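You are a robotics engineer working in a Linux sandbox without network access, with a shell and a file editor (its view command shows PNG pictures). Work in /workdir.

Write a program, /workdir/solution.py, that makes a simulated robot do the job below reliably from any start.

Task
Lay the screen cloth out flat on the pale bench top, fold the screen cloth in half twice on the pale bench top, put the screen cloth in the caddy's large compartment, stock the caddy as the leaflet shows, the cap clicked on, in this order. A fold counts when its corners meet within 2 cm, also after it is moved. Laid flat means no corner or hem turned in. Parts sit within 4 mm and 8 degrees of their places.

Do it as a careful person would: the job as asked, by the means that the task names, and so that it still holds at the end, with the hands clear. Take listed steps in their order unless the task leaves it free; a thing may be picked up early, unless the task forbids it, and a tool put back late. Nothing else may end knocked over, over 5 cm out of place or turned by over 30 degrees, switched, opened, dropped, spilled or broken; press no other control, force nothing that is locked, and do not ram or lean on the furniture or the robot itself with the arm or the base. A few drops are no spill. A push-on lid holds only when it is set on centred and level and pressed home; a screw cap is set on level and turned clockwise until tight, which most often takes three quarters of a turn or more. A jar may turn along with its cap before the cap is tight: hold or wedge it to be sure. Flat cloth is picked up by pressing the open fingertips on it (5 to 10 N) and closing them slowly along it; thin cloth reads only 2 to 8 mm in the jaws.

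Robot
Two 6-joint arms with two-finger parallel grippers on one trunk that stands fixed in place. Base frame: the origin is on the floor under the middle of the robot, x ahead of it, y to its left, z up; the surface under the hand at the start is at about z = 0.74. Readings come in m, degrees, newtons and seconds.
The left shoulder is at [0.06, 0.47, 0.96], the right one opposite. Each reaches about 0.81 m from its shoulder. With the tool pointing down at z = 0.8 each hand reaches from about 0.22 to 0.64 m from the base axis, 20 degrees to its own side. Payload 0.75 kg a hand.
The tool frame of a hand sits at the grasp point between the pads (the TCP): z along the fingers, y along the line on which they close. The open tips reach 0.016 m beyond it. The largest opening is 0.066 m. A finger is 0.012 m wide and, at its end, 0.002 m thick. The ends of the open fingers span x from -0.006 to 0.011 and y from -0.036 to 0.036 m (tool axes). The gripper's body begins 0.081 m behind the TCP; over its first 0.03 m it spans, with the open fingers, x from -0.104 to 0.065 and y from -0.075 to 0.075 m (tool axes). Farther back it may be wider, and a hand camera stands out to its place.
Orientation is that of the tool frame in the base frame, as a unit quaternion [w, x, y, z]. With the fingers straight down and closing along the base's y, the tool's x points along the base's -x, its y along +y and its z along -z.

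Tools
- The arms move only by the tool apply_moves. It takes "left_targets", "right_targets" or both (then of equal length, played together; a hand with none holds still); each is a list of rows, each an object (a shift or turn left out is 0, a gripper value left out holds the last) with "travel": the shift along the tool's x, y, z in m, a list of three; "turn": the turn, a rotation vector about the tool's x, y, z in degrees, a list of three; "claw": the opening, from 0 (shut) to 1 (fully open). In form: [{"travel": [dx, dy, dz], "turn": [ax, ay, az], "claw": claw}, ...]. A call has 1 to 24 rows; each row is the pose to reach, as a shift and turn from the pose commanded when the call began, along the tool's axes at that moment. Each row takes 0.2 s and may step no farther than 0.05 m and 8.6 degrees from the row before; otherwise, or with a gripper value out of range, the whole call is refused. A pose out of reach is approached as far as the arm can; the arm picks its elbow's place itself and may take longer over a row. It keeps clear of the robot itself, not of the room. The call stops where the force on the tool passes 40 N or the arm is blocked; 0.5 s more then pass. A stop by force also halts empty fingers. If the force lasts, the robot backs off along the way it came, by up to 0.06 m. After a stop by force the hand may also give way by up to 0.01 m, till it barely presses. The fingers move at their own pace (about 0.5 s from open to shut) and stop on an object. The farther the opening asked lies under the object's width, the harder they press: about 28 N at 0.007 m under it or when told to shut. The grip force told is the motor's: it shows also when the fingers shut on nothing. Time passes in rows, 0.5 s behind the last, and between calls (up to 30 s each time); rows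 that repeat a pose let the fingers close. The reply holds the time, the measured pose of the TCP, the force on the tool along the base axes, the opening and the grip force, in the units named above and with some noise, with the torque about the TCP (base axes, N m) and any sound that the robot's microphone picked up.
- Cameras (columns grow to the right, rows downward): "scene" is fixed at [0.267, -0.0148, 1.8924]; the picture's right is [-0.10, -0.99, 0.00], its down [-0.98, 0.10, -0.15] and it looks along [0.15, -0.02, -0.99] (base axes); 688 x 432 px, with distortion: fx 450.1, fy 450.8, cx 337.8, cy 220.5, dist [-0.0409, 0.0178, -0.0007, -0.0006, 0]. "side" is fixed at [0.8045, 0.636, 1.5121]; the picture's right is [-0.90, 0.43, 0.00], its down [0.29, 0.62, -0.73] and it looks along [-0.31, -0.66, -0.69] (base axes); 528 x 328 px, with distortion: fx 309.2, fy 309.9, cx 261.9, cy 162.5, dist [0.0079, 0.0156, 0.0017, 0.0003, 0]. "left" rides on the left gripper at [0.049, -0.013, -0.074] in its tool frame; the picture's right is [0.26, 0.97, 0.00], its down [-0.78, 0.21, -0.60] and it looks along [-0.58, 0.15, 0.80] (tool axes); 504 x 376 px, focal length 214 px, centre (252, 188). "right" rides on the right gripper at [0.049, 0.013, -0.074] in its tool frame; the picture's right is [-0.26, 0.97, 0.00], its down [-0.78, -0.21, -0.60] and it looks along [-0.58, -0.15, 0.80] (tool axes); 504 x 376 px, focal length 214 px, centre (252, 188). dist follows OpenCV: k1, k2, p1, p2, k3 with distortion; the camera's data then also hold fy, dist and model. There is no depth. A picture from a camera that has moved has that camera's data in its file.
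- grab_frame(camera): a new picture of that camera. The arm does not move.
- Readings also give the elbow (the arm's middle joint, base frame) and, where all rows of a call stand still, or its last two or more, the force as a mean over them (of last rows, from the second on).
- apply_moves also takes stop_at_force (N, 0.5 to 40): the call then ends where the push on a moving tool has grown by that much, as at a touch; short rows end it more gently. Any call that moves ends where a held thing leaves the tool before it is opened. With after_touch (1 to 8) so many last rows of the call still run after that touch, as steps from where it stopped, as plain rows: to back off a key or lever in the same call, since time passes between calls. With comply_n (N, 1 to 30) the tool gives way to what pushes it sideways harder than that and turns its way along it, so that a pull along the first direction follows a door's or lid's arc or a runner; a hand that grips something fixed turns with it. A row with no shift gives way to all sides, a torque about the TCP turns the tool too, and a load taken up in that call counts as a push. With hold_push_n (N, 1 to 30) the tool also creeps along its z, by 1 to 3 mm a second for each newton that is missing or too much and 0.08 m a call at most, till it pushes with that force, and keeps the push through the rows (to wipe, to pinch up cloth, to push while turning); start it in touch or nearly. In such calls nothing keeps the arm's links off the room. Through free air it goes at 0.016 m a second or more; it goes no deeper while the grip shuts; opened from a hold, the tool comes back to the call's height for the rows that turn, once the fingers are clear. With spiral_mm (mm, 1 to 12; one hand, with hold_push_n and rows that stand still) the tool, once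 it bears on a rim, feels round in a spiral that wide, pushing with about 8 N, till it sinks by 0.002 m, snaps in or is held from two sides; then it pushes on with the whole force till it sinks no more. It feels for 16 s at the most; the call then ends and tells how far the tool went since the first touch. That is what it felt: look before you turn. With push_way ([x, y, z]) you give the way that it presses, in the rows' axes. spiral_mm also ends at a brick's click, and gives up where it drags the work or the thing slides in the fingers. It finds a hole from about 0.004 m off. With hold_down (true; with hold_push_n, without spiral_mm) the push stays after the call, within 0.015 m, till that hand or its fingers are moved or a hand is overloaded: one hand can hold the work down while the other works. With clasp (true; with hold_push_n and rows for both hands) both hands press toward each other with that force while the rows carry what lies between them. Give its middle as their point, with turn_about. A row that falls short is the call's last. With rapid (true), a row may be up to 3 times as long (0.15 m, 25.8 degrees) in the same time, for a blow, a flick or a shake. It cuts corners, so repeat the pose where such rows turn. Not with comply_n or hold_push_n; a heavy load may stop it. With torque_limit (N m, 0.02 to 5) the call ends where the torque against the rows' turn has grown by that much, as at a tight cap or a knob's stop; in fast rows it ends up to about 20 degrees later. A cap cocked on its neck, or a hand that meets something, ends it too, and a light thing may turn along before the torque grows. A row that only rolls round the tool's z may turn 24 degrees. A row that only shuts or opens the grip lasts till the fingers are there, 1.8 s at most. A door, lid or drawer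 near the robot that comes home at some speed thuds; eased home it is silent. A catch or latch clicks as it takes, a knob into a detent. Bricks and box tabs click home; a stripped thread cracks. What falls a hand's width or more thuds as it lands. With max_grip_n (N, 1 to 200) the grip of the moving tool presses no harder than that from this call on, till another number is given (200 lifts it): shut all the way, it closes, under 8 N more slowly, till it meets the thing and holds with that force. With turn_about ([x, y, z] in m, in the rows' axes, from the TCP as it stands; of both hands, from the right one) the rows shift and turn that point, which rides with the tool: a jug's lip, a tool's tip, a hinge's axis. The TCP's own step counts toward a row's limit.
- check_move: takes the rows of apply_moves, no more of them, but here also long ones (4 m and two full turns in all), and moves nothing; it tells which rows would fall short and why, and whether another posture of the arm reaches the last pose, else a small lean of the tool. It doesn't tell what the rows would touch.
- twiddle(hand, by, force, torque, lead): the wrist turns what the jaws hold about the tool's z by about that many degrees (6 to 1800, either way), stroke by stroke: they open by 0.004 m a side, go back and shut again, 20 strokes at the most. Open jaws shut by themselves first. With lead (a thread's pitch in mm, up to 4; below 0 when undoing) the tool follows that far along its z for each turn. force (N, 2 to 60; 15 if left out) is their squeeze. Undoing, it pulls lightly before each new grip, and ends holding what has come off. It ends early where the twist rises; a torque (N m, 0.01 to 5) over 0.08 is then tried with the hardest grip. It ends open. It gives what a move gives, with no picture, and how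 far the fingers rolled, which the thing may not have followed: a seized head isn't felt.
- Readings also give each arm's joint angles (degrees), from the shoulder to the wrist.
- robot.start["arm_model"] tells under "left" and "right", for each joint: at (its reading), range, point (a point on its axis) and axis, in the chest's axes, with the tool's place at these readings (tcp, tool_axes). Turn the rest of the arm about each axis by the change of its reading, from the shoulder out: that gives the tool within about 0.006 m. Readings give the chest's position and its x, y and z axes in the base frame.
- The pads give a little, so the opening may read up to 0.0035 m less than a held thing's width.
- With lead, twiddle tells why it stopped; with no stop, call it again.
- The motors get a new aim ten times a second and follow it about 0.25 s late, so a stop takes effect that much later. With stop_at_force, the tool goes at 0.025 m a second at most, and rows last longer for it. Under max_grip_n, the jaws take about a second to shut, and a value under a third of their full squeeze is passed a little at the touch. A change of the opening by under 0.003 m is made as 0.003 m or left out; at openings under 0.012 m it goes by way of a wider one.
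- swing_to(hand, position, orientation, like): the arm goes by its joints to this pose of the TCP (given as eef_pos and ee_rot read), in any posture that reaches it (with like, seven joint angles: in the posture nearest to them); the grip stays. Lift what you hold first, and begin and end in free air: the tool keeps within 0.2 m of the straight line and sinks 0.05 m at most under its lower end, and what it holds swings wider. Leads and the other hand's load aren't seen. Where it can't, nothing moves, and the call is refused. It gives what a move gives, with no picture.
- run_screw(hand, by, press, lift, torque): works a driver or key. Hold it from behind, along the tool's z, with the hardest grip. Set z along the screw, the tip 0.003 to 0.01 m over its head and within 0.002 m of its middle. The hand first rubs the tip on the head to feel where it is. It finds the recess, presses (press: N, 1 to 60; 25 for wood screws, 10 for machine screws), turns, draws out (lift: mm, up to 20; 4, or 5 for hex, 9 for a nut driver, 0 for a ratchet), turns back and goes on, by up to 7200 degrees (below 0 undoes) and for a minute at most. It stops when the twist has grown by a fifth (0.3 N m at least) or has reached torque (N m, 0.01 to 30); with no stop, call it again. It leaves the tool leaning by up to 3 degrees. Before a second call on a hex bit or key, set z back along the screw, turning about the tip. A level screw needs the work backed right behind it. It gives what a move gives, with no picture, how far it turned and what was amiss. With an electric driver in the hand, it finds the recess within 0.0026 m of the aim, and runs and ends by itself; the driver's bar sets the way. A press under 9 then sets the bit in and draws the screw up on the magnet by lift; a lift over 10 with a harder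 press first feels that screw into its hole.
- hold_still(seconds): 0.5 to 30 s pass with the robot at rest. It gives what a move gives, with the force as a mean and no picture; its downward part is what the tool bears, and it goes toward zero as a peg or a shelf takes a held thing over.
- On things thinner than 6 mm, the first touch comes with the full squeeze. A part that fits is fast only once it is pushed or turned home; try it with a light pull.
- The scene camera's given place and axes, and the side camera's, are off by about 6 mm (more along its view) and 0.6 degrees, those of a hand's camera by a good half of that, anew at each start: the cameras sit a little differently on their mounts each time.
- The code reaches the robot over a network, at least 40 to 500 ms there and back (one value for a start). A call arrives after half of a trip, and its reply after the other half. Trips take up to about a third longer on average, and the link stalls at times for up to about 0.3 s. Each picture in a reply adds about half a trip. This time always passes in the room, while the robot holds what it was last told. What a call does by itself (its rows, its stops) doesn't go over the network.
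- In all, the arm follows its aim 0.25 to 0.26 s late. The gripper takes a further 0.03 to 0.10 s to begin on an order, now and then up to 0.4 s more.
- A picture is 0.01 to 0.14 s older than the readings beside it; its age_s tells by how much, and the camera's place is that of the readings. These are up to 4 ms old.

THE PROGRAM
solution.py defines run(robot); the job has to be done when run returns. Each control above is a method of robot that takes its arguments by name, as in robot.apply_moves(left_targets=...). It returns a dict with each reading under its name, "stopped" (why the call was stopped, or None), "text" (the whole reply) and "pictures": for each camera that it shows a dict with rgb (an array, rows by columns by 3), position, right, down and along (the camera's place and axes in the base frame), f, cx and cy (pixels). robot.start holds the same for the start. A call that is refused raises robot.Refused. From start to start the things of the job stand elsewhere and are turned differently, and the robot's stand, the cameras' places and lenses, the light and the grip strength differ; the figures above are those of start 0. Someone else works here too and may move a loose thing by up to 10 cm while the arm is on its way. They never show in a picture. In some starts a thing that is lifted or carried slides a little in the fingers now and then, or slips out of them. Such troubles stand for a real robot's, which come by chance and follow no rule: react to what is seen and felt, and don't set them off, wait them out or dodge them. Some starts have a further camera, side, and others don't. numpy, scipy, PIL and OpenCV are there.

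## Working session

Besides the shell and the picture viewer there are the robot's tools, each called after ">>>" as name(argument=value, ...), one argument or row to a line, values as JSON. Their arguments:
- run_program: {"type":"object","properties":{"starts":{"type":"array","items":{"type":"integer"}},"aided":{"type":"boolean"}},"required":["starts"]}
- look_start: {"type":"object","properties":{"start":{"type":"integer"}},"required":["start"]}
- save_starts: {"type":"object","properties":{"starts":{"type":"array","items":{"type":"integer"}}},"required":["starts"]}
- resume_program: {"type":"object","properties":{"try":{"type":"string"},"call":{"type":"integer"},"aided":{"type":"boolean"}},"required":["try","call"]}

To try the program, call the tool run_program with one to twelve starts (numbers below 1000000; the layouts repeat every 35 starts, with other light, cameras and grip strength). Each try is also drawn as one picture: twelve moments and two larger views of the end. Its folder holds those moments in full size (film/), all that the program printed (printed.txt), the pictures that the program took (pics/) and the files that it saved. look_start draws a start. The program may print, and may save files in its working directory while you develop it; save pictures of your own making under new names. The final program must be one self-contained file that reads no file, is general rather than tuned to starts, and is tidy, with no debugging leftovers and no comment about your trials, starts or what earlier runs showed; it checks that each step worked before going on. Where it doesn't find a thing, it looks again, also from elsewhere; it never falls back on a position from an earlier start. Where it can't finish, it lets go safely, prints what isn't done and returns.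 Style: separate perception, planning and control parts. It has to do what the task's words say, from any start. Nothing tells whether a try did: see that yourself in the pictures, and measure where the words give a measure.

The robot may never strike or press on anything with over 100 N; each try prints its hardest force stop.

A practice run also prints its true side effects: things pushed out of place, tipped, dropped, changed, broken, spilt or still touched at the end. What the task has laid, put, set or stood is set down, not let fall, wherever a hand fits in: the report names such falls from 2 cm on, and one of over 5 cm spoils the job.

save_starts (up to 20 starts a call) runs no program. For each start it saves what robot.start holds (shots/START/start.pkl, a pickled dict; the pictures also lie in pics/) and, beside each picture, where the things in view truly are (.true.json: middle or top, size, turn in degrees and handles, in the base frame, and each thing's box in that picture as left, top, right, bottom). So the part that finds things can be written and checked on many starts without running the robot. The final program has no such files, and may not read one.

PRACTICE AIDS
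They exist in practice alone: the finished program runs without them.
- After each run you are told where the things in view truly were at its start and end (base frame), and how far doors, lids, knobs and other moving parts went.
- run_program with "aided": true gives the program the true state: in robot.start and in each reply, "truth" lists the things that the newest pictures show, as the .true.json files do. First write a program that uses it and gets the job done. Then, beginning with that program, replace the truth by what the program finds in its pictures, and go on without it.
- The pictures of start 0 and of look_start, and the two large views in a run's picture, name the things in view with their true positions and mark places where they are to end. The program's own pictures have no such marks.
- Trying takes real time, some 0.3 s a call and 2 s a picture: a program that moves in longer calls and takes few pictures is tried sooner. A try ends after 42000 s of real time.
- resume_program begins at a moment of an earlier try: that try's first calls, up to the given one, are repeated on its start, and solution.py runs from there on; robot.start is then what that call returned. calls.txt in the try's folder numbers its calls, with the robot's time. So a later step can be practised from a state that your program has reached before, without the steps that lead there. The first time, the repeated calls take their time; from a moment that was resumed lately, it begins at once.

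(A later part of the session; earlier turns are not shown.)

View /workdir/view/a.png

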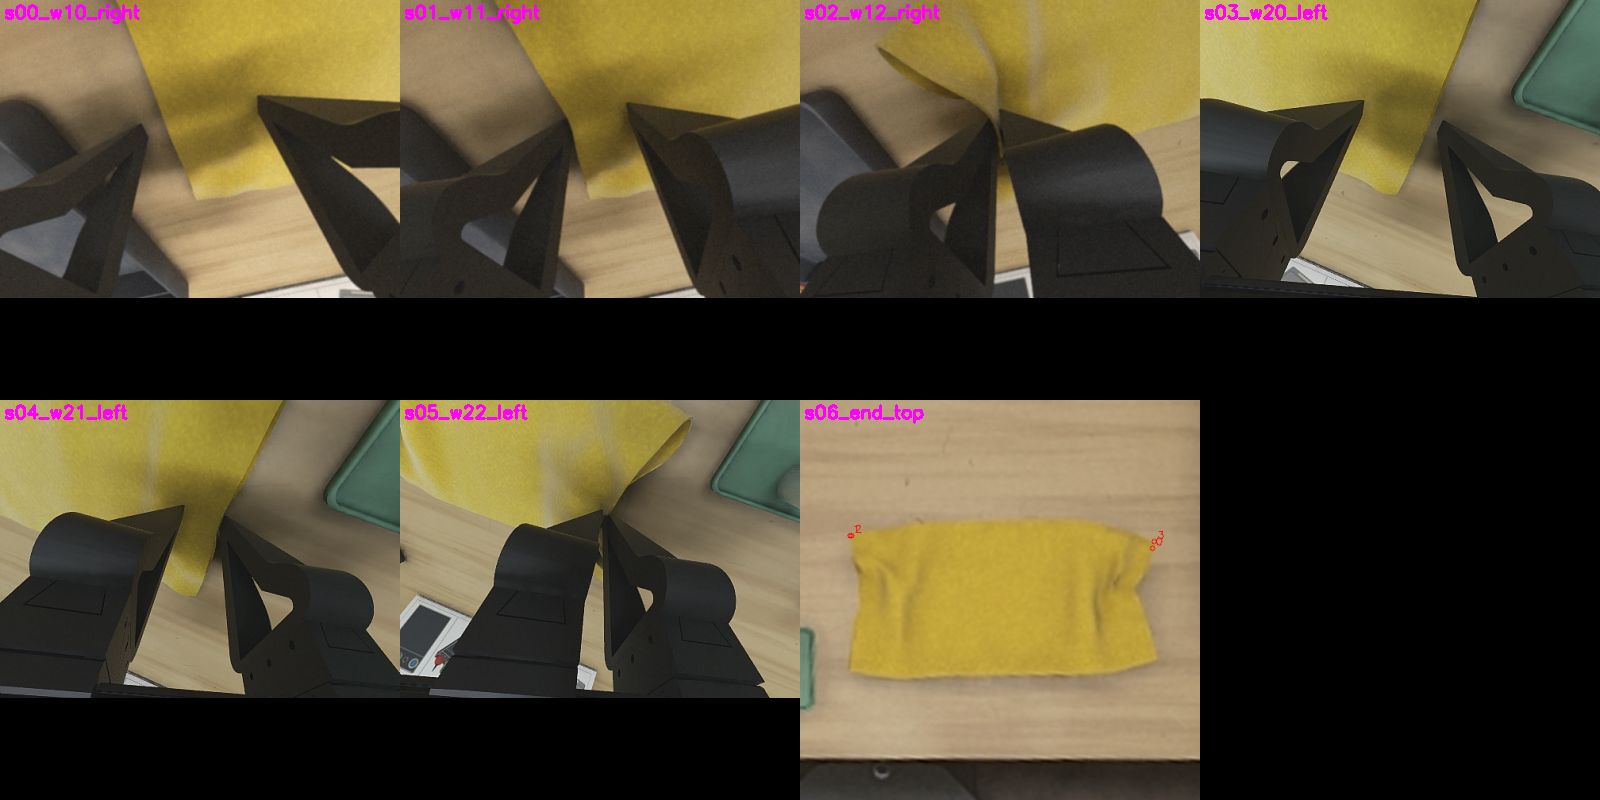

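```bash
cd /workdir/dev; cat >> x.py <<'EOF'
class Wall:
    def __init__(s,side,hem,inward,inside=0.042,opening=0.052,tilt=10,lean=0):
        s.side,s.inward,s.inside,s.opening,s.tilt,s.lean=side,inward,inside,opening,tilt,lean
        s.n=direction(inward); s.inner=np.array(hem)+s.n*inside; r=radial(side,hem); s.yaw=r+wrap(inward+90-r,180)
    def pose(s,inner,z,w=0,turn=0,tilt=None):
        t=s.tilt if tilt is None else tilt; n=direction(s.inward+turn)
        return leanx(Pose.with_tip(at_height(np.array(inner)-n*w/2*np.cos(np.radians(t)),z+w/2*np.sin(np.radians(t))),hand_axes(s.yaw+turn,s.lean)),t,s.inward+turn)
    def take(s,rig,rows=10,z0=0.74,press=0.004):
        side=s.side
        rig.travel({side:s.pose(s.inner,0.82,s.opening)},openings={side:s.opening})
        rig.move(side,s.pose(s.inner,z0+0.012,s.opening),s.pose(s.inner,z0-press,s.opening),speed=0.1)
        ws=np.linspace(s.opening,0,rows+1)[1:]
        rig.play({side:[s.pose(s.inner,z0-press,w) for w in ws]+[s.pose(s.inner,z0-press+0.0002*(k%2)) for k in range(3)]},{side:ws}); say(rig,'shut',side)
    def go(s,rig,keys):
        """keys x,y,z,turn,tilt"""
        rig.play({s.side:[s.pose(r[:2],r[2],0,r[3],r[4]) for r in filled_in(keys)]})
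EOF
cat > e12.py <<'EOF'
def run(robot):
    rig=begin(robot,'017_start0/half.pkl')
    w=Wall('right',(0.398,-0.272),90); w.take(rig); x,y=w.inner
    w.go(rig,[(x,y,0.74,0,10),(x,y,0.77,0,10),(x,y+0.08,0.93,0,0),(x,y+0.06,1.03,0,0),(x,-0.27,1.03,0,0)]); rig.take(rig.robot.hold_still(seconds=0.5)); report(rig,'hang'); snap(rig,'hang',['side'])
    w.go(rig,[(x,-0.27,1.03,0,0),(x,-0.25,0.99,0,0),(x,-0.17,0.91,0,0),(x,-0.07,0.835,0,0)]); report(rig,'laid'); snap(rig,'laid',['side']); top(rig,'laid',lo=(0.2,-0.4),hi=(0.65,0.1),cell=0.001)
    checkpoint(rig,'laid')
    C=corners(rig); e=(C[1]+C[2])/2; tx,ty=e[0]-0.066,e[1]+w.inside
    w.go(rig,[(x,-0.07,0.835,0,0),(x,ty+0.11,0.845,0,0),(tx,ty+0.05,0.81,0,0),(tx,ty+0.01,0.77,0,0),(tx,ty,0.75,0,0)]); report(rig,'over'); snap(rig,'over',['side','right'])
    ws=np.linspace(0,0.05,9)[1:]
    rig.play({'right':[w.pose((tx,ty),0.743,0,0,0)]*2+[w.pose((tx,ty),0.743,v,0,0) for v in ws]},{'right':np.r_[0,0,ws]}); report(rig,'open')
    home(rig,['right']); zoom(rig,'quarter'); report(rig,'quarter'); checkpoint(rig,'quarter')
EOF
python3 build.py dbg.py x.py e12.py
```

```text
(no output)
```

>>> resume_program(
  try="017_start0",
  call=166,
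  aided=true,
)

```text
start 0: the program ran to its end; ended at 383 s after 20 calls; force stops 0; side effects: none; picture: runs/020_start0/film.png
truly, at the start (base frame, m): screen cloth middle [0.488, 0.124, 0.759], its own corners [[0.597, 0.109, 0.745], [0.553, 0.144, 0.741], [0.482, 0.215, 0.745], [0.432, -0.009, 0.767]], 31% lying open; pale bench top top [0.645, -0.14, 0.74], turned 90.0 degrees; caddy's large compartment top [0.464, -0.435, 0.744], turned -90.0 degrees; screen cleaner middle [0.41, 0.305, 0.799], turned 159.0 degrees; dusting brush middle [0.33, 0.185, 0.8], turned -90.0 degrees; swab tube middle [0.348, 0.106, 0.789], turned -46.0 degrees; air bulb middle [0.304, -0.095, 0.801], turned -39.0 degrees; pump cap middle [0.425, 0.205, 0.755], turned 130.0 degrees; supplies tray middle [0.33, 0.18, 0.749], turned -90.0 degrees
truly, at the end (base frame, m): screen cloth middle [0.388, -0.217, 0.749], its own corners [[0.446, -0.251, 0.759], [0.455, -0.275, 0.741], [0.464, -0.279, 0.748], [0.376, -0.222, 0.771]], 22% lying open; pale bench top top [0.645, -0.14, 0.74], turned 90.0 degrees; caddy's large compartment top [0.464, -0.435, 0.744], turned -90.0 degrees; screen cleaner middle [0.41, 0.305, 0.799], turned 159.0 degrees; dusting brush middle [0.33, 0.185, 0.8], turned -90.0 degrees; swab tube middle [0.348, 0.106, 0.789], turned -46.0 degrees; air bulb middle [0.344, -0.62, 0.801], turned -124.0 degrees; pump cap middle [0.425, 0.205, 0.755], turned 130.0 degrees; supplies tray middle [0.33, 0.18, 0.749], turned -90.0 degrees
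shut t 353.5 real 12 tip [ 0.4027 -0.232   0.7399] err [ 4.6863 -1.997   3.8667] w 0.007 F [-1.6 -2.8  7.9]   [[0.451, -0.26, 0.742], [0.463, 0.022, 0.741], [0.471, 0.021, 0.746], [0.463, -0.264, 0.743]] 0.47
hang corners [[0.452, -0.247, 1.016], [0.453, -0.275, 0.741], [0.466, -0.271, 0.748], [0.407, -0.217, 1.019]] gaps [276.0, 269.0, 54.0, 15.0, 288.0, 283.0]
laid corners [[0.445, -0.05, 0.817], [0.453, -0.274, 0.741], [0.466, -0.27, 0.741], [0.393, -0.032, 0.81]] gaps [237.0, 234.0, 55.0, 14.0, 259.0, 258.0]
CHECKPOINT laid call 176 t 365.5
over corners [[0.45, -0.239, 0.758], [0.454, -0.274, 0.741], [0.466, -0.276, 0.743], [0.396, -0.206, 0.79]] gaps [39.0, 43.0, 71.0, 12.0, 102.0, 110.0]
open corners [[0.443, -0.253, 0.762], [0.455, -0.275, 0.741], [0.464, -0.28, 0.748], [0.401, -0.205, 0.782]] gaps [33.0, 37.0, 67.0, 12.0, 97.0, 104.0]
area 0.018262793695981827 {'name': 'screen cloth', 'centre': [0.388, -0.217, 0.749], 'corners': [[0.321, -0.146, 0.763], [0.335, -0.266, 0.749], [0.457, -0.291, 0.746], [0.456, -0.156, 0.753]], 'top_z': 0.771, 'own_corners': [[0.446, -0.251, 0.759], [0.455, -0.275, 0.741], [0.464, -0.279, 0.748], [0.376, -0.222, 0.771]], 'lies_open': 0.22}
quarter corners [[0.446, -0.251, 0.759], [0.455, -0.275, 0.741], [0.464, -0.279, 0.748], [0.376, -0.222, 0.771]] gaps [31.0, 35.0, 77.0, 12.0, 100.0, 107.0]
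CHECKPOINT quarter call 186 t 382.9
```

```bash
cd /workdir/dev; python3 show.py last 's0*' 4 400
```

```text
(no output)
```

View /workdir/view/a.png

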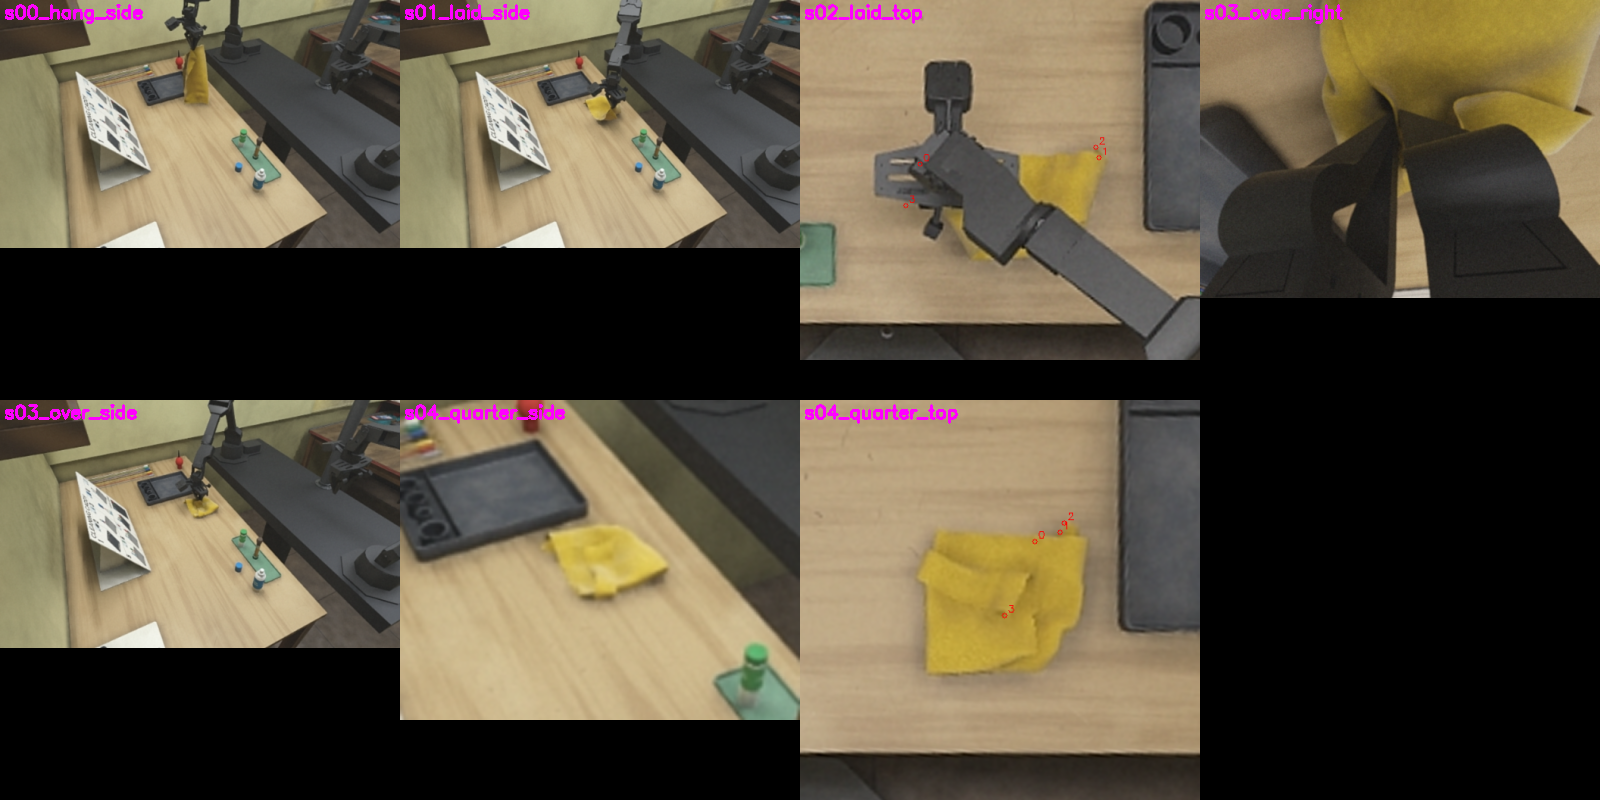

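```bash
cd /workdir/dev; cat >> x.py <<'EOF'
def bar_fixed(rig,rows,poses):
    """rigid carry of both hands: rows x,y,z,heading,span"""
    L,R=poses['left'],poses['right']; h0=heading(R.tip-L.tip); out={}
    for s,p in poses.items():
        out[s]=[Pose.with_tip(at_height(r[:2]+MIRROR[s]*r[4]/2*direction(r[3]),r[2]),rot_z(r[3]-h0)@p.axes) for r in np.array(rows)]
    print('reach',{s:round(min(reach_left(rig.errors[s],p) for p in out[s]),1) for s in out},'apart %.3f'%paths_apart(out))
    return out
def fold2(rig,O,M,tilt=20,lean=40,inside=0.04,tag='q'):
    u=unit(M-O); h=heading(u)
    w=Wall('right',M,h+180,inside=inside,opening=inside+0.01,tilt=tilt)
    po=Pose.with_tip(at_height(O+0.016*u,0.74),hand_axes(h,lean)); up=lambda z:po.shifted(UP*z)
    print('apart',arms_apart({'left':po,'right':w.pose(w.inner,0.74)}),reach_left(rig.errors['left'],po))
    w.take(rig)
    rig.travel({'left':up(0.08).shifted(at_height(-0.03*u,0))},openings={'left':0.04}); rig.move('left',up(0.025),up(-0.004),speed=0.1)
    rig.play({'left':[up(-0.004+0.0002*(k%2)) for k in range(11)]},{'left':np.linspace(0.04,0,9)[1:]}); say(rig,'shut','left')
    poses={s:rig.arms[s].goal for s in SIDES}; m=(poses['left'].tip+poses['right'].tip)/2; d=length(poses['left'].tip-poses['right'].tip); h=heading(poses['right'].tip-poses['left'].tip)
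    x,y=m[:2]
    rig.play(bar_fixed(rig,filled_in([(x,y,0.74,h,d),(x,y,0.88,h,d),(0.50,y,0.92,h,d)]),poses)); report(rig,'hang'); snap(rig,'hang',['side'])
    rig.play(bar_fixed(rig,filled_in([(0.50,y,0.92,h,d),(0.50,y,0.89,h,d),(0.43,y,0.81,h,d),(0.38,y,0.77,h,d),(0.35,y,0.755,h,d)]),poses)); report(rig,'laid'); snap(rig,'laid',SIDES)
    checkpoint(rig,tag+'laid')
    rig.grip({s:0.03 for s in SIDES},rows=1); report(rig,'open')
    rig.glide({s:rig.arms[s].goal.shifted(-0.06*rig.arms[s].goal.axes[:,2]) for s in SIDES},0.1)
    home(rig); zoom(rig,tag); report(rig,tag); checkpoint(rig,tag)
EOF
cat > e13.py <<'EOF'
def run(robot):
    rig=begin(robot,'014_start0/flat.pkl'); S=solids0()[:3]
    C=corners(rig)[:,:2]; a,b=(C[1]+C[2])/2,(C[0]+C[3])/2; u=unit(b-a)
    spots=[Spot(a+0.014*u,heading(u),20,0.04),Spot(b-0.014*u,heading(u),20,0.04)]
    for grips in pinch_pairs(rig.errors,spots,S):
        k,tw=bar_between(grips); d=k[4]
        up=[(*k[:2],0.775,k[3],d),(*k[:2],0.90,k[3],d),(0.43,-0.14,0.915,0,d)]
        down=[up[-1],(0.43,-0.14,0.89,0,d),(0.43,-0.07,0.80,0,d),(0.43,-0.025,0.765,0,d),(0.43,0.0,0.752,0,d)]
        p1,p2=bar_paths(rig.errors,filled_in(up),tw),bar_paths(rig.errors,filled_in(down),tw)
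        if paths_clear(p1,S) and paths_clear(p2,S): break
    else: print('no plan'); return
    print({s:(g.yaw,g.cost) for s,g in grips.items()})
    if not do_pinch(rig,grips): return
    rig.play(p1); report(rig,'hang')
    rig.play(p2); report(rig,'laid')
    rig.grip({s:0.03 for s in SIDES},rows=1); home(rig); o=zoom(rig,'half',False); report(rig,'half'); checkpoint(rig,'half')
    (cx,cy),(w,h),ang=cv2.minAreaRect((o.points*1000).astype(np.float32)); m=np.array([cx,cy])/1000; ridge=wrap((ang if w<h else ang+90)+90,180)-90; print(m,w,h,ridge)
    u=direction(ridge); half=min(w,h)/2000
    fold2(rig,m-u*half,m+u*half)
EOF
python3 build.py dbg.py x.py e13.py
```

```text
(no output)
```

>>> resume_program(
  try="014_start0",
  call=150,
  aided=true,
)

```text
start 0: the program ran to its end; ended at 390 s after 33 calls; force stops 0; side effects: care swabs on the floor; picture: runs/021_start0/film.png
truly, at the start (base frame, m): screen cloth middle [0.488, 0.124, 0.759], its own corners [[0.597, 0.109, 0.745], [0.553, 0.144, 0.741], [0.482, 0.215, 0.745], [0.432, -0.009, 0.767]], 31% lying open; pale bench top top [0.645, -0.14, 0.74], turned 90.0 degrees; caddy's large compartment top [0.464, -0.435, 0.744], turned -90.0 degrees; screen cleaner middle [0.41, 0.305, 0.799], turned 159.0 degrees; dusting brush middle [0.33, 0.185, 0.8], turned -90.0 degrees; swab tube middle [0.348, 0.106, 0.789], turned -46.0 degrees; air bulb middle [0.304, -0.095, 0.801], turned -39.0 degrees; pump cap middle [0.425, 0.205, 0.755], turned 130.0 degrees; supplies tray middle [0.33, 0.18, 0.749], turned -90.0 degrees
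truly, at the end (base frame, m): screen cloth middle [0.412, -0.04, 0.751], its own corners [[0.491, -0.106, 0.741], [0.431, -0.129, 0.741], [0.461, -0.121, 0.746], [0.49, -0.088, 0.741]], 28% lying open; pale bench top top [0.645, -0.14, 0.74], turned 90.0 degrees; caddy's large compartment top [0.464, -0.435, 0.744], turned -90.0 degrees; screen cleaner middle [0.41, 0.305, 0.799], turned 159.0 degrees; dusting brush middle [0.33, 0.185, 0.8], turned -90.0 degrees; air bulb middle [0.344, -0.62, 0.801], turned -124.0 degrees; pump cap middle [0.425, 0.205, 0.755], turned 130.0 degrees; supplies tray middle [0.33, 0.18, 0.749], turned -90.0 degrees
left': 0.0026, 'right': 0.0022}
hang corners [[0.566, -0.14, 0.785], [0.28, -0.147, 0.786], [0.28, -0.124, 0.786], [0.57, -0.126, 0.782]] gaps [286.0, 286.0, 15.0, 23.0, 291.0, 290.0]
laid corners [[0.572, -0.12, 0.742], [0.28, -0.133, 0.745], [0.281, -0.104, 0.741], [0.57, -0.124, 0.741]] gaps [292.0, 291.0, 5.0, 29.0, 290.0, 290.0]
area 0.04164425582520348 {'name': 'screen cloth', 'centre': [0.424, -0.061, 0.743], 'corners': [[0.278, 0.013, 0.749], [0.28, -0.133, 0.745], [0.569, -0.125, 0.741], [0.565, 0.015, 0.752]], 'top_z': 0.756, 'own_corners': [[0.571, -0.12, 0.742], [0.28, -0.133, 0.745], [0.281, -0.104, 0.741], [0.569, -0.125, 0.741]], 'lies_open': 0.5}
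half corners [[0.571, -0.12, 0.742], [0.28, -0.133, 0.745], [0.281, -0.104, 0.741], [0.569, -0.125, 0.741]] gaps [291.0, 290.0, 5.0, 29.0, 289.0, 289.0]
CHECKPOINT half call 163 t 346.6
[ 0.4249 -0.0592] 294.20538330078125 147.36952209472656 -89.74706766009331
apart 0.04289301564393165 16.985924012678105
shut t 357.5 real 466 tip [ 0.4335 -0.0915  0.7447] err [8.4956 1.3342 8.7242] w 0.0019 F [ 0.8 -0.7  6.5]   [[0.566, -0.121, 0.742], [0.292, -0.133, 0.743], [0.284, -0.104, 0.741], [0.563, -0.125, 0.741]] 0.45
shut t 367.8 real 492 tip [ 0.4294 -0.0064  0.7449] err [ 4.7724 -4.9707  8.9153] w 0.0029 F [-2.7  1.9  7.8]   [[0.566, -0.112, 0.742], [0.292, -0.118, 0.743], [0.287, -0.089, 0.741], [0.564, -0.116, 0.741]] 0.43
reach {'left': 20.5, 'right': 26.9} apart 0.043
hang corners [[0.555, -0.106, 0.798], [0.49, -0.111, 0.802], [0.489, -0.099, 0.775], [0.543, -0.072, 0.763]] gaps [65.0, 70.0, 50.0, 30.0, 76.0, 62.0]
reach {'left': 13.9, 'right': 18.9} apart 0.043
laid corners [[0.485, -0.104, 0.749], [0.43, -0.129, 0.742], [0.457, -0.121, 0.755], [0.485, -0.086, 0.741]] gaps [61.0, 33.0, 20.0, 31.0, 70.0, 47.0]
CHECKPOINT qlaid call 175 t 376.7
open corners [[0.491, -0.106, 0.741], [0.431, -0.129, 0.741], [0.461, -0.12, 0.746], [0.49, -0.088, 0.741]] gaps [64.0, 33.0, 18.0, 32.0, 72.0, 43.0]
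area 0.022485414203690546 {'name': 'screen cloth', 'centre': [0.412, -0.04, 0.751], 'corners': [[0.337, 0.013, 0.752], [0.321, -0.104, 0.755], [0.491, -0.106, 0.741], [0.487, 0.038, 0.743]], 'top_z': 0.774, 'own_corners': [[0.491, -0.106, 0.741], [0.431, -0.129, 0.741], [0.461, -0.121, 0.746], [0.49, -0.088, 0.741]], 'lies_open': 0.28}
q corners [[0.491, -0.106, 0.741], [0.431, -0.129, 0.741], [0.461, -0.121, 0.746], [0.49, -0.088, 0.741]] gaps [64.0, 34.0, 18.0, 31.0, 72.0, 44.0]
CHECKPOINT q call 183 t 390.0
```

```bash
cd /workdir/dev; python3 show.py last 's0*' 3 400
```

```text
(no output)
```

View /workdir/view/a.png

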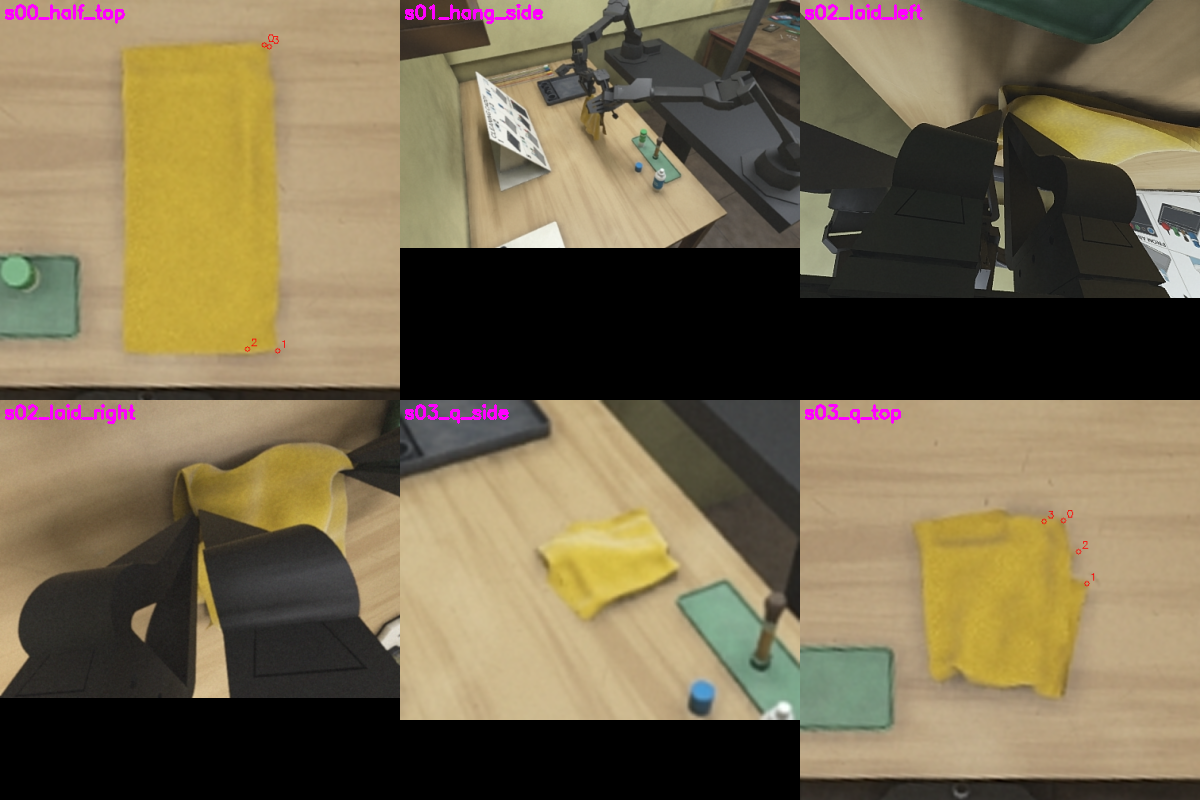

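```bash
cd /workdir/dev; head -4 ../runs/021_start0/printed.txt | cut -c1-150; cat >> x.py <<'EOF'
def wall_pair(rig,hems,inward,S,**kw):
    opts={}
    for s in SIDES:
        opts[s]=[]
        for flip in (0,180):
            for lean in range(-40,45,5):
                w=Wall(s,hems[s],inward,lean=lean,**kw); r=radial(s,hems[s]); w.yaw=r+wrap(w.yaw+flip-r)
                p=w.pose(w.inner,0.74,w.opening); far=w.pose(w.inner+0.2*w.n,0.85,0,0,0)
                if min(reach_left(rig.errors[s],q) for q in (p,far,w.pose(w.inner,1.02,0,0,0)))>1 and clearance(hand_balls(p,w.opening),S)>0.004 and hand_balls(p,w.opening)[32:,2].min()-0.02>0.755: opts[s].append((abs(lean),w,p))
    for a,b in sorted(itertools.product(opts['left'],opts['right']),key=lambda q:q[0][0]**2+q[1][0]**2):
        if arms_apart({'left':a[2],'right':b[2]})>0.012:
            print('wall pair',[(round(q[1].yaw),q[1].lean) for q in (a,b)]); return {'left':a[1],'right':b[1]}
def wall_take(rig,W,rows=10,press=0.004):
    rig.travel({s:w.pose(w.inner,0.88,w.opening).shifted([0,-0.03*MIRROR[s],0]) for s,w in W.items()},openings={s:w.opening for s,w in W.items()})
    rig.glide({s:w.pose(w.inner,0.755,w.opening) for s,w in W.items()},0.15)
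    o=W['left'].opening; ws=np.r_[[o]*5,np.linspace(o,0,rows+1)[1:],0,0,0]; zs=np.r_[np.linspace(0.755,0.74-press,5)[1:],0.74-press+0.0002*(np.arange(rows+4)%2)]
    rig.play({s:[w.pose(w.inner,z,v) for z,v in zip(zs,ws)] for s,w in W.items()},{s:ws for s in W})
    for s in W: say(rig,'shut',s)
def wall_go(rig,W,keys):
    """keys: dx,dy,z,turn,tilt about the pair's middle"""
    m=np.mean([w.inner for w in W.values()],0)
    rig.play({s:[w.pose(r[:2]+rot_z(r[3])[:2,:2]@(w.inner-m),r[2],0,r[3],r[4]) for r in filled_in(keys)] for s,w in W.items()})
def frame(o):
    (cx,cy),(w,h),ang=cv2.minAreaRect((o.points*1000).astype(np.float32)); return np.array([cx,cy])/1000,max(w,h)/1000,min(w,h)/1000,wrap(ang if w>h else ang+90,180)
def zfold(rig,o,S,tag='q'):
    m,L,Wd,a=frame(o); u,v=direction(a),direction(a+90); print('frame',m,L,Wd,a)
    W=wall_pair(rig,{'left':m-u*L/2+v*(Wd/2-0.022),'right':m-u*L/2-v*(Wd/2-0.022)},a,S,inside=0.036,opening=0.046,tilt=10)
    wall_take(rig,W); x,y=np.mean([w.inner for w in W.values()],0); t=-a
    wall_go(rig,W,[(x,y,0.74,0,10),(x,y,0.77,0,10),(x+0.05,y,0.93,t,0),(x+0.02,y,1.02,t,0),(0.28,y,1.02,t,0)]); rig.take(rig.robot.hold_still(seconds=0.5)); report(rig,'hang'); snap(rig,'hang',['side'])
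    wall_go(rig,W,[(0.28,y,1.02,t,0),(0.34,y,0.995,t,0),(0.38,y,0.975,t,0),(0.52,y,0.84,t,0)]); report(rig,'laid'); top(rig,'laid',lo=(0.2,-0.3),hi=(0.65,0.2),cell=0.001)
    checkpoint(rig,tag+'laid',W={s:vars(w) for s,w in W.items()},t=t,y=y)
    C=corners(rig); e=C[np.argsort(C[:,2])[:2]].mean(0); tx,ty=e[0]+0.03,y
    wall_go(rig,W,[(0.52,y,0.84,t,0),(tx+0.11,y,0.85,t,0),(tx+0.05,y,0.81,t,0),(tx+0.01,y,0.77,t,0),(tx,y,0.752,t,0)]); report(rig,'over'); snap(rig,'over',['left','right'])
    checkpoint(rig,tag+'over',W={s:vars(w) for s,w in W.items()},t=t,y=y,tx=tx)
    ws=np.linspace(0,0.046,9)[1:]; m=np.array([x,y])
    rig.play({s:[w.pose(np.array([tx,y])+rot_z(t)[:2,:2]@(w.inner-m),0.744,q,t,0) for q in np.r_[0,0,ws]] for s,w in W.items()},{s:np.r_[0,0,ws] for s in W}); report(rig,'open')
    rig.glide({s:rig.arms[s].goal.shifted([0,-0.03*MIRROR[s],0.12]) for s in SIDES},0.1)
    home(rig); zoom(rig,tag); report(rig,tag); checkpoint(rig,tag)
EOF
cat > e14.py <<'EOF'
def run(robot):
    rig=begin(robot,'014_start0/flat.pkl'); S=solids0()[:3]
    carry(rig,'left','swab tube',np.array([0.56,0.36])); checkpoint(rig,'flat')
    C=corners(rig)[:,:2]; a,b=(C[1]+C[2])/2,(C[0]+C[3])/2; u=unit(b-a)
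    spots=[Spot(a+0.014*u,heading(u),0,0.04),Spot(b-0.014*u,heading(u),0,0.04)]
    for grips in pinch_pairs(rig.errors,spots,S):
        k,tw=bar_between(grips); d=k[4]
        up=[(*k[:2],0.775,k[3],d),(*k[:2],0.90,k[3],d),(0.42,-0.19,0.895,-10,d)]
        down=[up[-1],(0.425,-0.18,0.88,-10,d),(0.43,-0.12,0.862,0,d),(0.43,-0.025,0.765,0,d),(0.43,-0.005,0.75,0,d)]
        p1,p2=bar_paths(rig.errors,filled_in(up),tw),bar_paths(rig.errors,filled_in(down),tw)
        if paths_clear(p1,S) and paths_clear(p2,S): break
    else: print('no plan'); return
    print({s:(g.yaw,g.cost) for s,g in grips.items()},time.time()-T0)
    if not do_pinch(rig,grips): return
    rig.play(p1); report(rig,'hang')
    rig.play(p2); report(rig,'laid'); checkpoint(rig,'halflaid')
    rig.grip({s:0.03 for s in SIDES},rows=1); home(rig); o=zoom(rig,'half',False); report(rig,'half'); checkpoint(rig,'half')
    zfold(rig,o,S)
EOF
python3 build.py dbg.py x.py e14.py
```

```text
{'left': (np.float64(-80.89362253443885), np.float64(0.18211203493668346)), 'right': (np.float64(99.10637746556117), np.float64(0.22345209883315842))}
shut t 322.4 real 414 tip [0.4077 0.0018 0.7416] err [ 2.8861 -2.2317  5.6577] w 0.0026 F [-4.6  6.3  8. ]   [[0.269, -0.263, 0.741], [0.276, 0.026, 0
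shut t 322.4 real 414 tip [ 0.4018 -0.2564  0.739 ] err [1.0478 0.1418 3.0186] w 0.0042 F [-1.4 -0.5 10.2]   [[0.269, -0.263, 0.741], [0.276, 0.026, 0
WIDTH {'left': 0.0026, 'right': 0.0022}
```

>>> resume_program(
  try="014_start0",
  call=150,
  aided=true,
)

```text
start 0: the program ran to its end; ended at 430 s after 46 calls; force stops 0; side effects: none; picture: runs/022_start0/film.png
truly, at the start (base frame, m): screen cloth middle [0.488, 0.124, 0.759], its own corners [[0.597, 0.109, 0.745], [0.553, 0.144, 0.741], [0.482, 0.215, 0.745], [0.432, -0.009, 0.767]], 31% lying open; pale bench top top [0.645, -0.14, 0.74], turned 90.0 degrees; caddy's large compartment top [0.464, -0.435, 0.744], turned -90.0 degrees; screen cleaner middle [0.41, 0.305, 0.799], turned 159.0 degrees; dusting brush middle [0.33, 0.185, 0.8], turned -90.0 degrees; swab tube middle [0.348, 0.106, 0.789], turned -46.0 degrees; air bulb middle [0.304, -0.095, 0.801], turned -39.0 degrees; pump cap middle [0.425, 0.205, 0.755], turned 130.0 degrees; supplies tray middle [0.33, 0.18, 0.749], turned -90.0 degrees
truly, at the end (base frame, m): screen cloth middle [0.382, -0.031, 0.749], its own corners [[0.315, -0.145, 0.743], [0.307, -0.126, 0.755], [0.422, -0.089, 0.742], [0.29, 0.001, 0.751]], 34% lying open; pale bench top top [0.645, -0.14, 0.74], turned 90.0 degrees; caddy's large compartment top [0.464, -0.435, 0.744], turned -90.0 degrees; screen cleaner middle [0.41, 0.305, 0.799], turned 159.0 degrees; dusting brush middle [0.33, 0.185, 0.8], turned -90.0 degrees; swab tube middle [0.56, 0.362, 0.785], turned -6.0 degrees; air bulb middle [0.344, -0.62, 0.801], turned -124.0 degrees; pump cap middle [0.425, 0.205, 0.755], turned 130.0 degrees; supplies tray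 middle [0.33, 0.18, 0.749], turned -90.0 degrees
.0, 286.0, 14.0, 27.0, 291.0, 290.0]
laid corners [[0.573, -0.119, 0.742], [0.282, -0.135, 0.747], [0.282, -0.129, 0.745], [0.577, -0.113, 0.741]] gaps [291.0, 291.0, 7.0, 6.0, 296.0, 295.0]
CHECKPOINT halflaid call 167 t 362.4
area 0.04138272201420001 {'name': 'screen cloth', 'centre': [0.425, -0.059, 0.743], 'corners': [[0.276, 0.008, 0.754], [0.283, -0.135, 0.747], [0.573, -0.119, 0.742], [0.567, 0.005, 0.741]], 'top_z': 0.768, 'own_corners': [[0.573, -0.119, 0.742], [0.283, -0.135, 0.747], [0.282, -0.13, 0.745], [0.577, -0.113, 0.741]], 'lies_open': 0.5}
half corners [[0.573, -0.119, 0.742], [0.283, -0.135, 0.747], [0.282, -0.13, 0.745], [0.577, -0.113, 0.741]] gaps [290.0, 291.0, 7.0, 5.0, 295.0, 296.0]
CHECKPOINT half call 173 t 374.7
frame [ 0.4267 -0.0602] 0.29835775756835936 0.14582414245605468 1.3760690689086914
wall pair [(91, -25), (-89, 0)]
shut t 392.3 real 100 tip [ 0.3088 -0.0195  0.7429] err [-3.5271 -7.4365  6.7587] w 0.0038 F [-2.5  1.   5.2]   [[0.573, -0.12, 0.742], [0.308, -0.122, 0.763], [0.305, -0.125, 0.74], [0.577, -0.113, 0.741]] 0.46
shut t 392.3 real 100 tip [ 0.3136 -0.1077  0.7406] err [-1.2247  6.0876  4.4093] w 0.0016 F [-1.6 -0.6  3.2]   [[0.573, -0.12, 0.742], [0.308, -0.122, 0.763], [0.305, -0.125, 0.74], [0.577, -0.113, 0.741]] 0.46
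hang corners [[0.297, -0.141, 0.752], [0.281, -0.122, 1.042], [0.294, -0.09, 0.936], [0.29, -0.018, 0.741]] gaps [291.0, 191.0, 124.0, 111.0, 319.0, 208.0]
laid corners [[0.316, -0.144, 0.743], [0.518, -0.123, 0.861], [0.486, -0.082, 0.761], [0.288, -0.004, 0.75]] gaps [235.0, 182.0, 143.0, 113.0, 282.0, 213.0]
CHECKPOINT qlaid call 183 t 403.3
over corners [[0.314, -0.145, 0.743], [0.329, -0.125, 0.776], [0.419, -0.087, 0.742], [0.288, 0.0, 0.749]] gaps [41.0, 120.0, 147.0, 103.0, 134.0, 157.0]
CHECKPOINT qover call 187 t 408.7
open corners [[0.315, -0.145, 0.744], [0.307, -0.126, 0.755], [0.422, -0.089, 0.742], [0.292, 0.003, 0.751]] gaps [23.0, 121.0, 150.0, 122.0, 130.0, 160.0]
area 0.027711727199603242 {'name': 'screen cloth', 'centre': [0.382, -0.031, 0.749], 'corners': [[0.327, 0.054, 0.748], [0.315, -0.145, 0.743], [0.449, -0.145, 0.756], [0.431, 0.056, 0.768]], 'top_z': 0.78, 'own_corners': [[0.315, -0.145, 0.743], [0.307, -0.126, 0.755], [0.422, -0.089, 0.742], [0.29, 0.001, 0.751]], 'lies_open': 0.34}
q corners [[0.315, -0.145, 0.743], [0.307, -0.126, 0.755], [0.422, -0.089, 0.742], [0.29, 0.001, 0.751]] gaps [24.0, 121.0, 148.0, 122.0, 128.0, 160.0]
CHECKPOINT q call 196 t 430.0
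```

```bash
cd /workdir/dev; python3 show.py last 's0*' 4 400; grep -v "^{'name\|^area" $(ls -d ../runs/* | tail -1)/printed.txt | head -20 | cut -c1-170
```

```text
grip t 320.3 real 6 tip [0.3463 0.1101 0.7769] err [ 0.4573  1.3643 -1.5832] w 0.025 F [ 0.23 -0.28  1.74]   [[0.264, -0.264, 0.741], [0.258, 0.02, 0.747], [0.552, 0.016,
lifted t 322.8 real 8 tip [0.3459 0.1098 0.9131] err [ 0.0501  1.0351 -1.3945] w 0.025 F [ 0.3 -0.2 -3.4]   [[0.264, -0.264, 0.741], [0.258, 0.02, 0.747], [0.552, 0.016, 
set t 329.3 real 14 tip [0.5568 0.363  0.7748] err [0.2222 2.2328 0.3336] w 0.025 F [-1.2  0.6  5.5]   [[0.264, -0.264, 0.741], [0.258, 0.02, 0.747], [0.552, 0.016, 0.742
CHECKPOINT flat call 159 t 334.5
{'left': (np.float64(-90.89362253443885), np.float64(0.08719618792174395)), 'right': (np.float64(-90.89362253443883), np.float64(0.3780121522594948))} 17.982781410217285
shut t 351.7 real 38 tip [0.4073 0.001  0.7417] err [ 2.5598 -2.9804  5.6941] w 0.0022 F [-1.6  3.   6. ]   [[0.266, -0.263, 0.741], [0.277, 0.026, 0.748], [0.537, 0.017,
shut t 351.7 real 38 tip [ 0.4003 -0.2562  0.7393] err [-0.381   0.2804  3.3072] w 0.0051 F [-1.5 -1.1 12.9]   [[0.266, -0.263, 0.741], [0.277, 0.026, 0.748], [0.537, 0.0
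WIDTH {'left': 0.0022, 'right': 0.0019}
hang corners [[0.554, -0.209, 0.764], [0.269, -0.184, 0.765], [0.273, -0.158, 0.76], [0.56, -0.196, 0.763]] gaps [286.0, 286.0, 14.0, 27.0, 291.0, 290.0]
laid corners [[0.573, -0.119, 0.742], [0.282, -0.135, 0.747], [0.282, -0.129, 0.745], [0.577, -0.113, 0.741]] gaps [291.0, 291.0, 7.0, 6.0, 296.0, 295.0]
CHECKPOINT halflaid call 167 t 362.4
half corners [[0.573, -0.119, 0.742], [0.283, -0.135, 0.747], [0.282, -0.13, 0.745], [0.577, -0.113, 0.741]] gaps [290.0, 291.0, 7.0, 5.0, 295.0, 296.0]
CHECKPOINT half call 173 t 374.7
frame [ 0.4267 -0.0602] 0.29835775756835936 0.14582414245605468 1.3760690689086914
wall pair [(91, -25), (-89, 0)]
shut t 392.3 real 100 tip [ 0.3088 -0.0195  0.7429] err [-3.5271 -7.4365  6.7587] w 0.0038 F [-2.5  1.   5.2]   [[0.573, -0.12, 0.742], [0.308, -0.122, 0.763], [0.305, -0
shut t 392.3 real 100 tip [ 0.3136 -0.1077  0.7406] err [-1.2247  6.0876  4.4093] w 0.0016 F [-1.6 -0.6  3.2]   [[0.573, -0.12, 0.742], [0.308, -0.122, 0.763], [0.305, -0
hang corners [[0.297, -0.141, 0.752], [0.281, -0.122, 1.042], [0.294, -0.09, 0.936], [0.29, -0.018, 0.741]] gaps [291.0, 191.0, 124.0, 111.0, 319.0, 208.0]
laid corners [[0.316, -0.144, 0.743], [0.518, -0.123, 0.861], [0.486, -0.082, 0.761], [0.288, -0.004, 0.75]] gaps [235.0, 182.0, 143.0, 113.0, 282.0, 213.0]
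CHECKPOINT qlaid call 183 t 403.3
```

View /workdir/view/a.png

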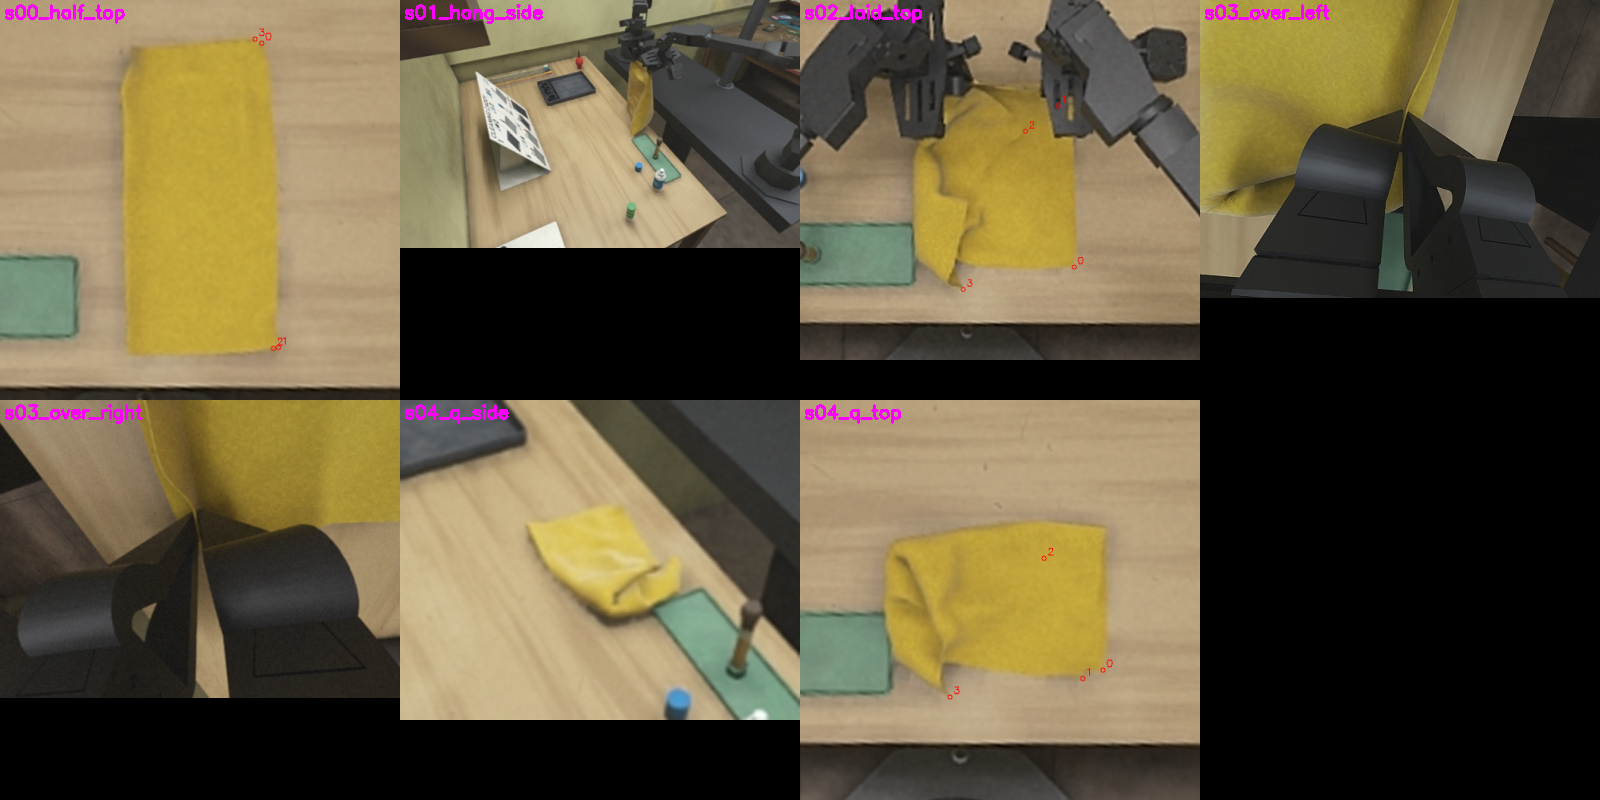

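```bash
cd /workdir/dev; cat >> x.py <<'EOF'
def shut(rig,side,pose,opening=0.04,press=0.002,rows=8,h=0.02):
    up=lambda z:pose.shifted(UP*z)
    rig.play({side:[up(z) for z in np.linspace(h,-press,6)[1:]]+[up(-press+0.0002*(k%2)) for k in range(rows+5)]},{side:np.r_[[opening]*7,np.linspace(opening,0,rows+1)[1:]]}); say(rig,'shut',side)
def hfold(rig,o,tag='q',lean=30):
    m,L,Wd,a=frame(o); u=direction(a-90); O,M=m-u*Wd/2,m+u*Wd/2; h=a-90
    la,ra=hand_axes(h+180,-lean),hand_axes(h,-lean); u3=at_height(u,0)
    pt=P(M-0.05*u,0.74,la); pm=P(M-0.018*u,0.74,ra); po=P(O+0.02*u,0.74,la)
    back=pt.shifted(-0.03*u3+0.035*UP); ret=pt.shifted(-0.012*u3+0.012*UP)
    print('apart',arms_apart({'left':back,'right':pm}),arms_apart({'left':ret,'right':pm}),[reach_left(rig.errors[s],p) for s,p in (('left',pt),('left',po),('right',pm))])
    rig.travel({'left':pt.shifted(0.1*UP),'right':pm.shifted(0.1*UP+0.05*u3)},openings={'left':0.03,'right':0.035})
    rig.move('left',pt.shifted(0.02*UP)); shut(rig,'left',pt,0.03,0.0)
    rig.move('left',back,speed=0.08); report(rig,'exposed')
    rig.move('right',pm.shifted(0.02*UP)); snap(rig,'exposed',['right']); shut(rig,'right',pm,0.035)
    rig.move('left',ret,speed=0.08); rig.grip({'left':0.035},rows=1); report(rig,'back')
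    rig.move('left',ret.shifted(0.04*UP-0.02*u3),po.shifted(0.035*UP),speed=0.1); snap(rig,'back',['left']); shut(rig,'left',po,0.035,h=0.035); report(rig,'both')
    poses={s:rig.arms[s].goal for s in SIDES}; m=(poses['left'].tip+poses['right'].tip)/2; d=length(poses['left'].tip-poses['right'].tip); x,y=m[:2]
    rig.play(bar_fixed(rig,filled_in([(x,y,0.74,h,d),(x,y,0.88,h,d),(0.52,y,0.90,h,d)]),poses)); report(rig,'hang'); snap(rig,'hang',['side'])
    checkpoint(rig,tag+'hang')
    rig.play(bar_fixed(rig,filled_in([(0.52,y,0.90,h,d),(0.51,y,0.882,h,d),(0.45,y,0.864,h,d),(0.35,y,0.768,h,d),(0.325,y,0.755,h,d)]),poses)); report(rig,'laid'); snap(rig,'laid',SIDES)
    checkpoint(rig,tag+'laid')
    rig.grip({s:0.012 for s in SIDES},rows=1); report(rig,'open')
    rig.glide({s:rig.arms[s].goal.shifted(at_height(MIRROR[s]*0.04*u,0.02)) for s in SIDES},0.08)
    home(rig); zoom(rig,tag); report(rig,tag); checkpoint(rig,tag)
EOF
cat > e15.py <<'EOF'
def run(robot):
    rig=begin(robot,'022_start0/half.pkl')
    hfold(rig,see_cloth(rig.look('scene')))
EOF
python3 build.py dbg.py x.py e15.py
```

```text
(no output)
```

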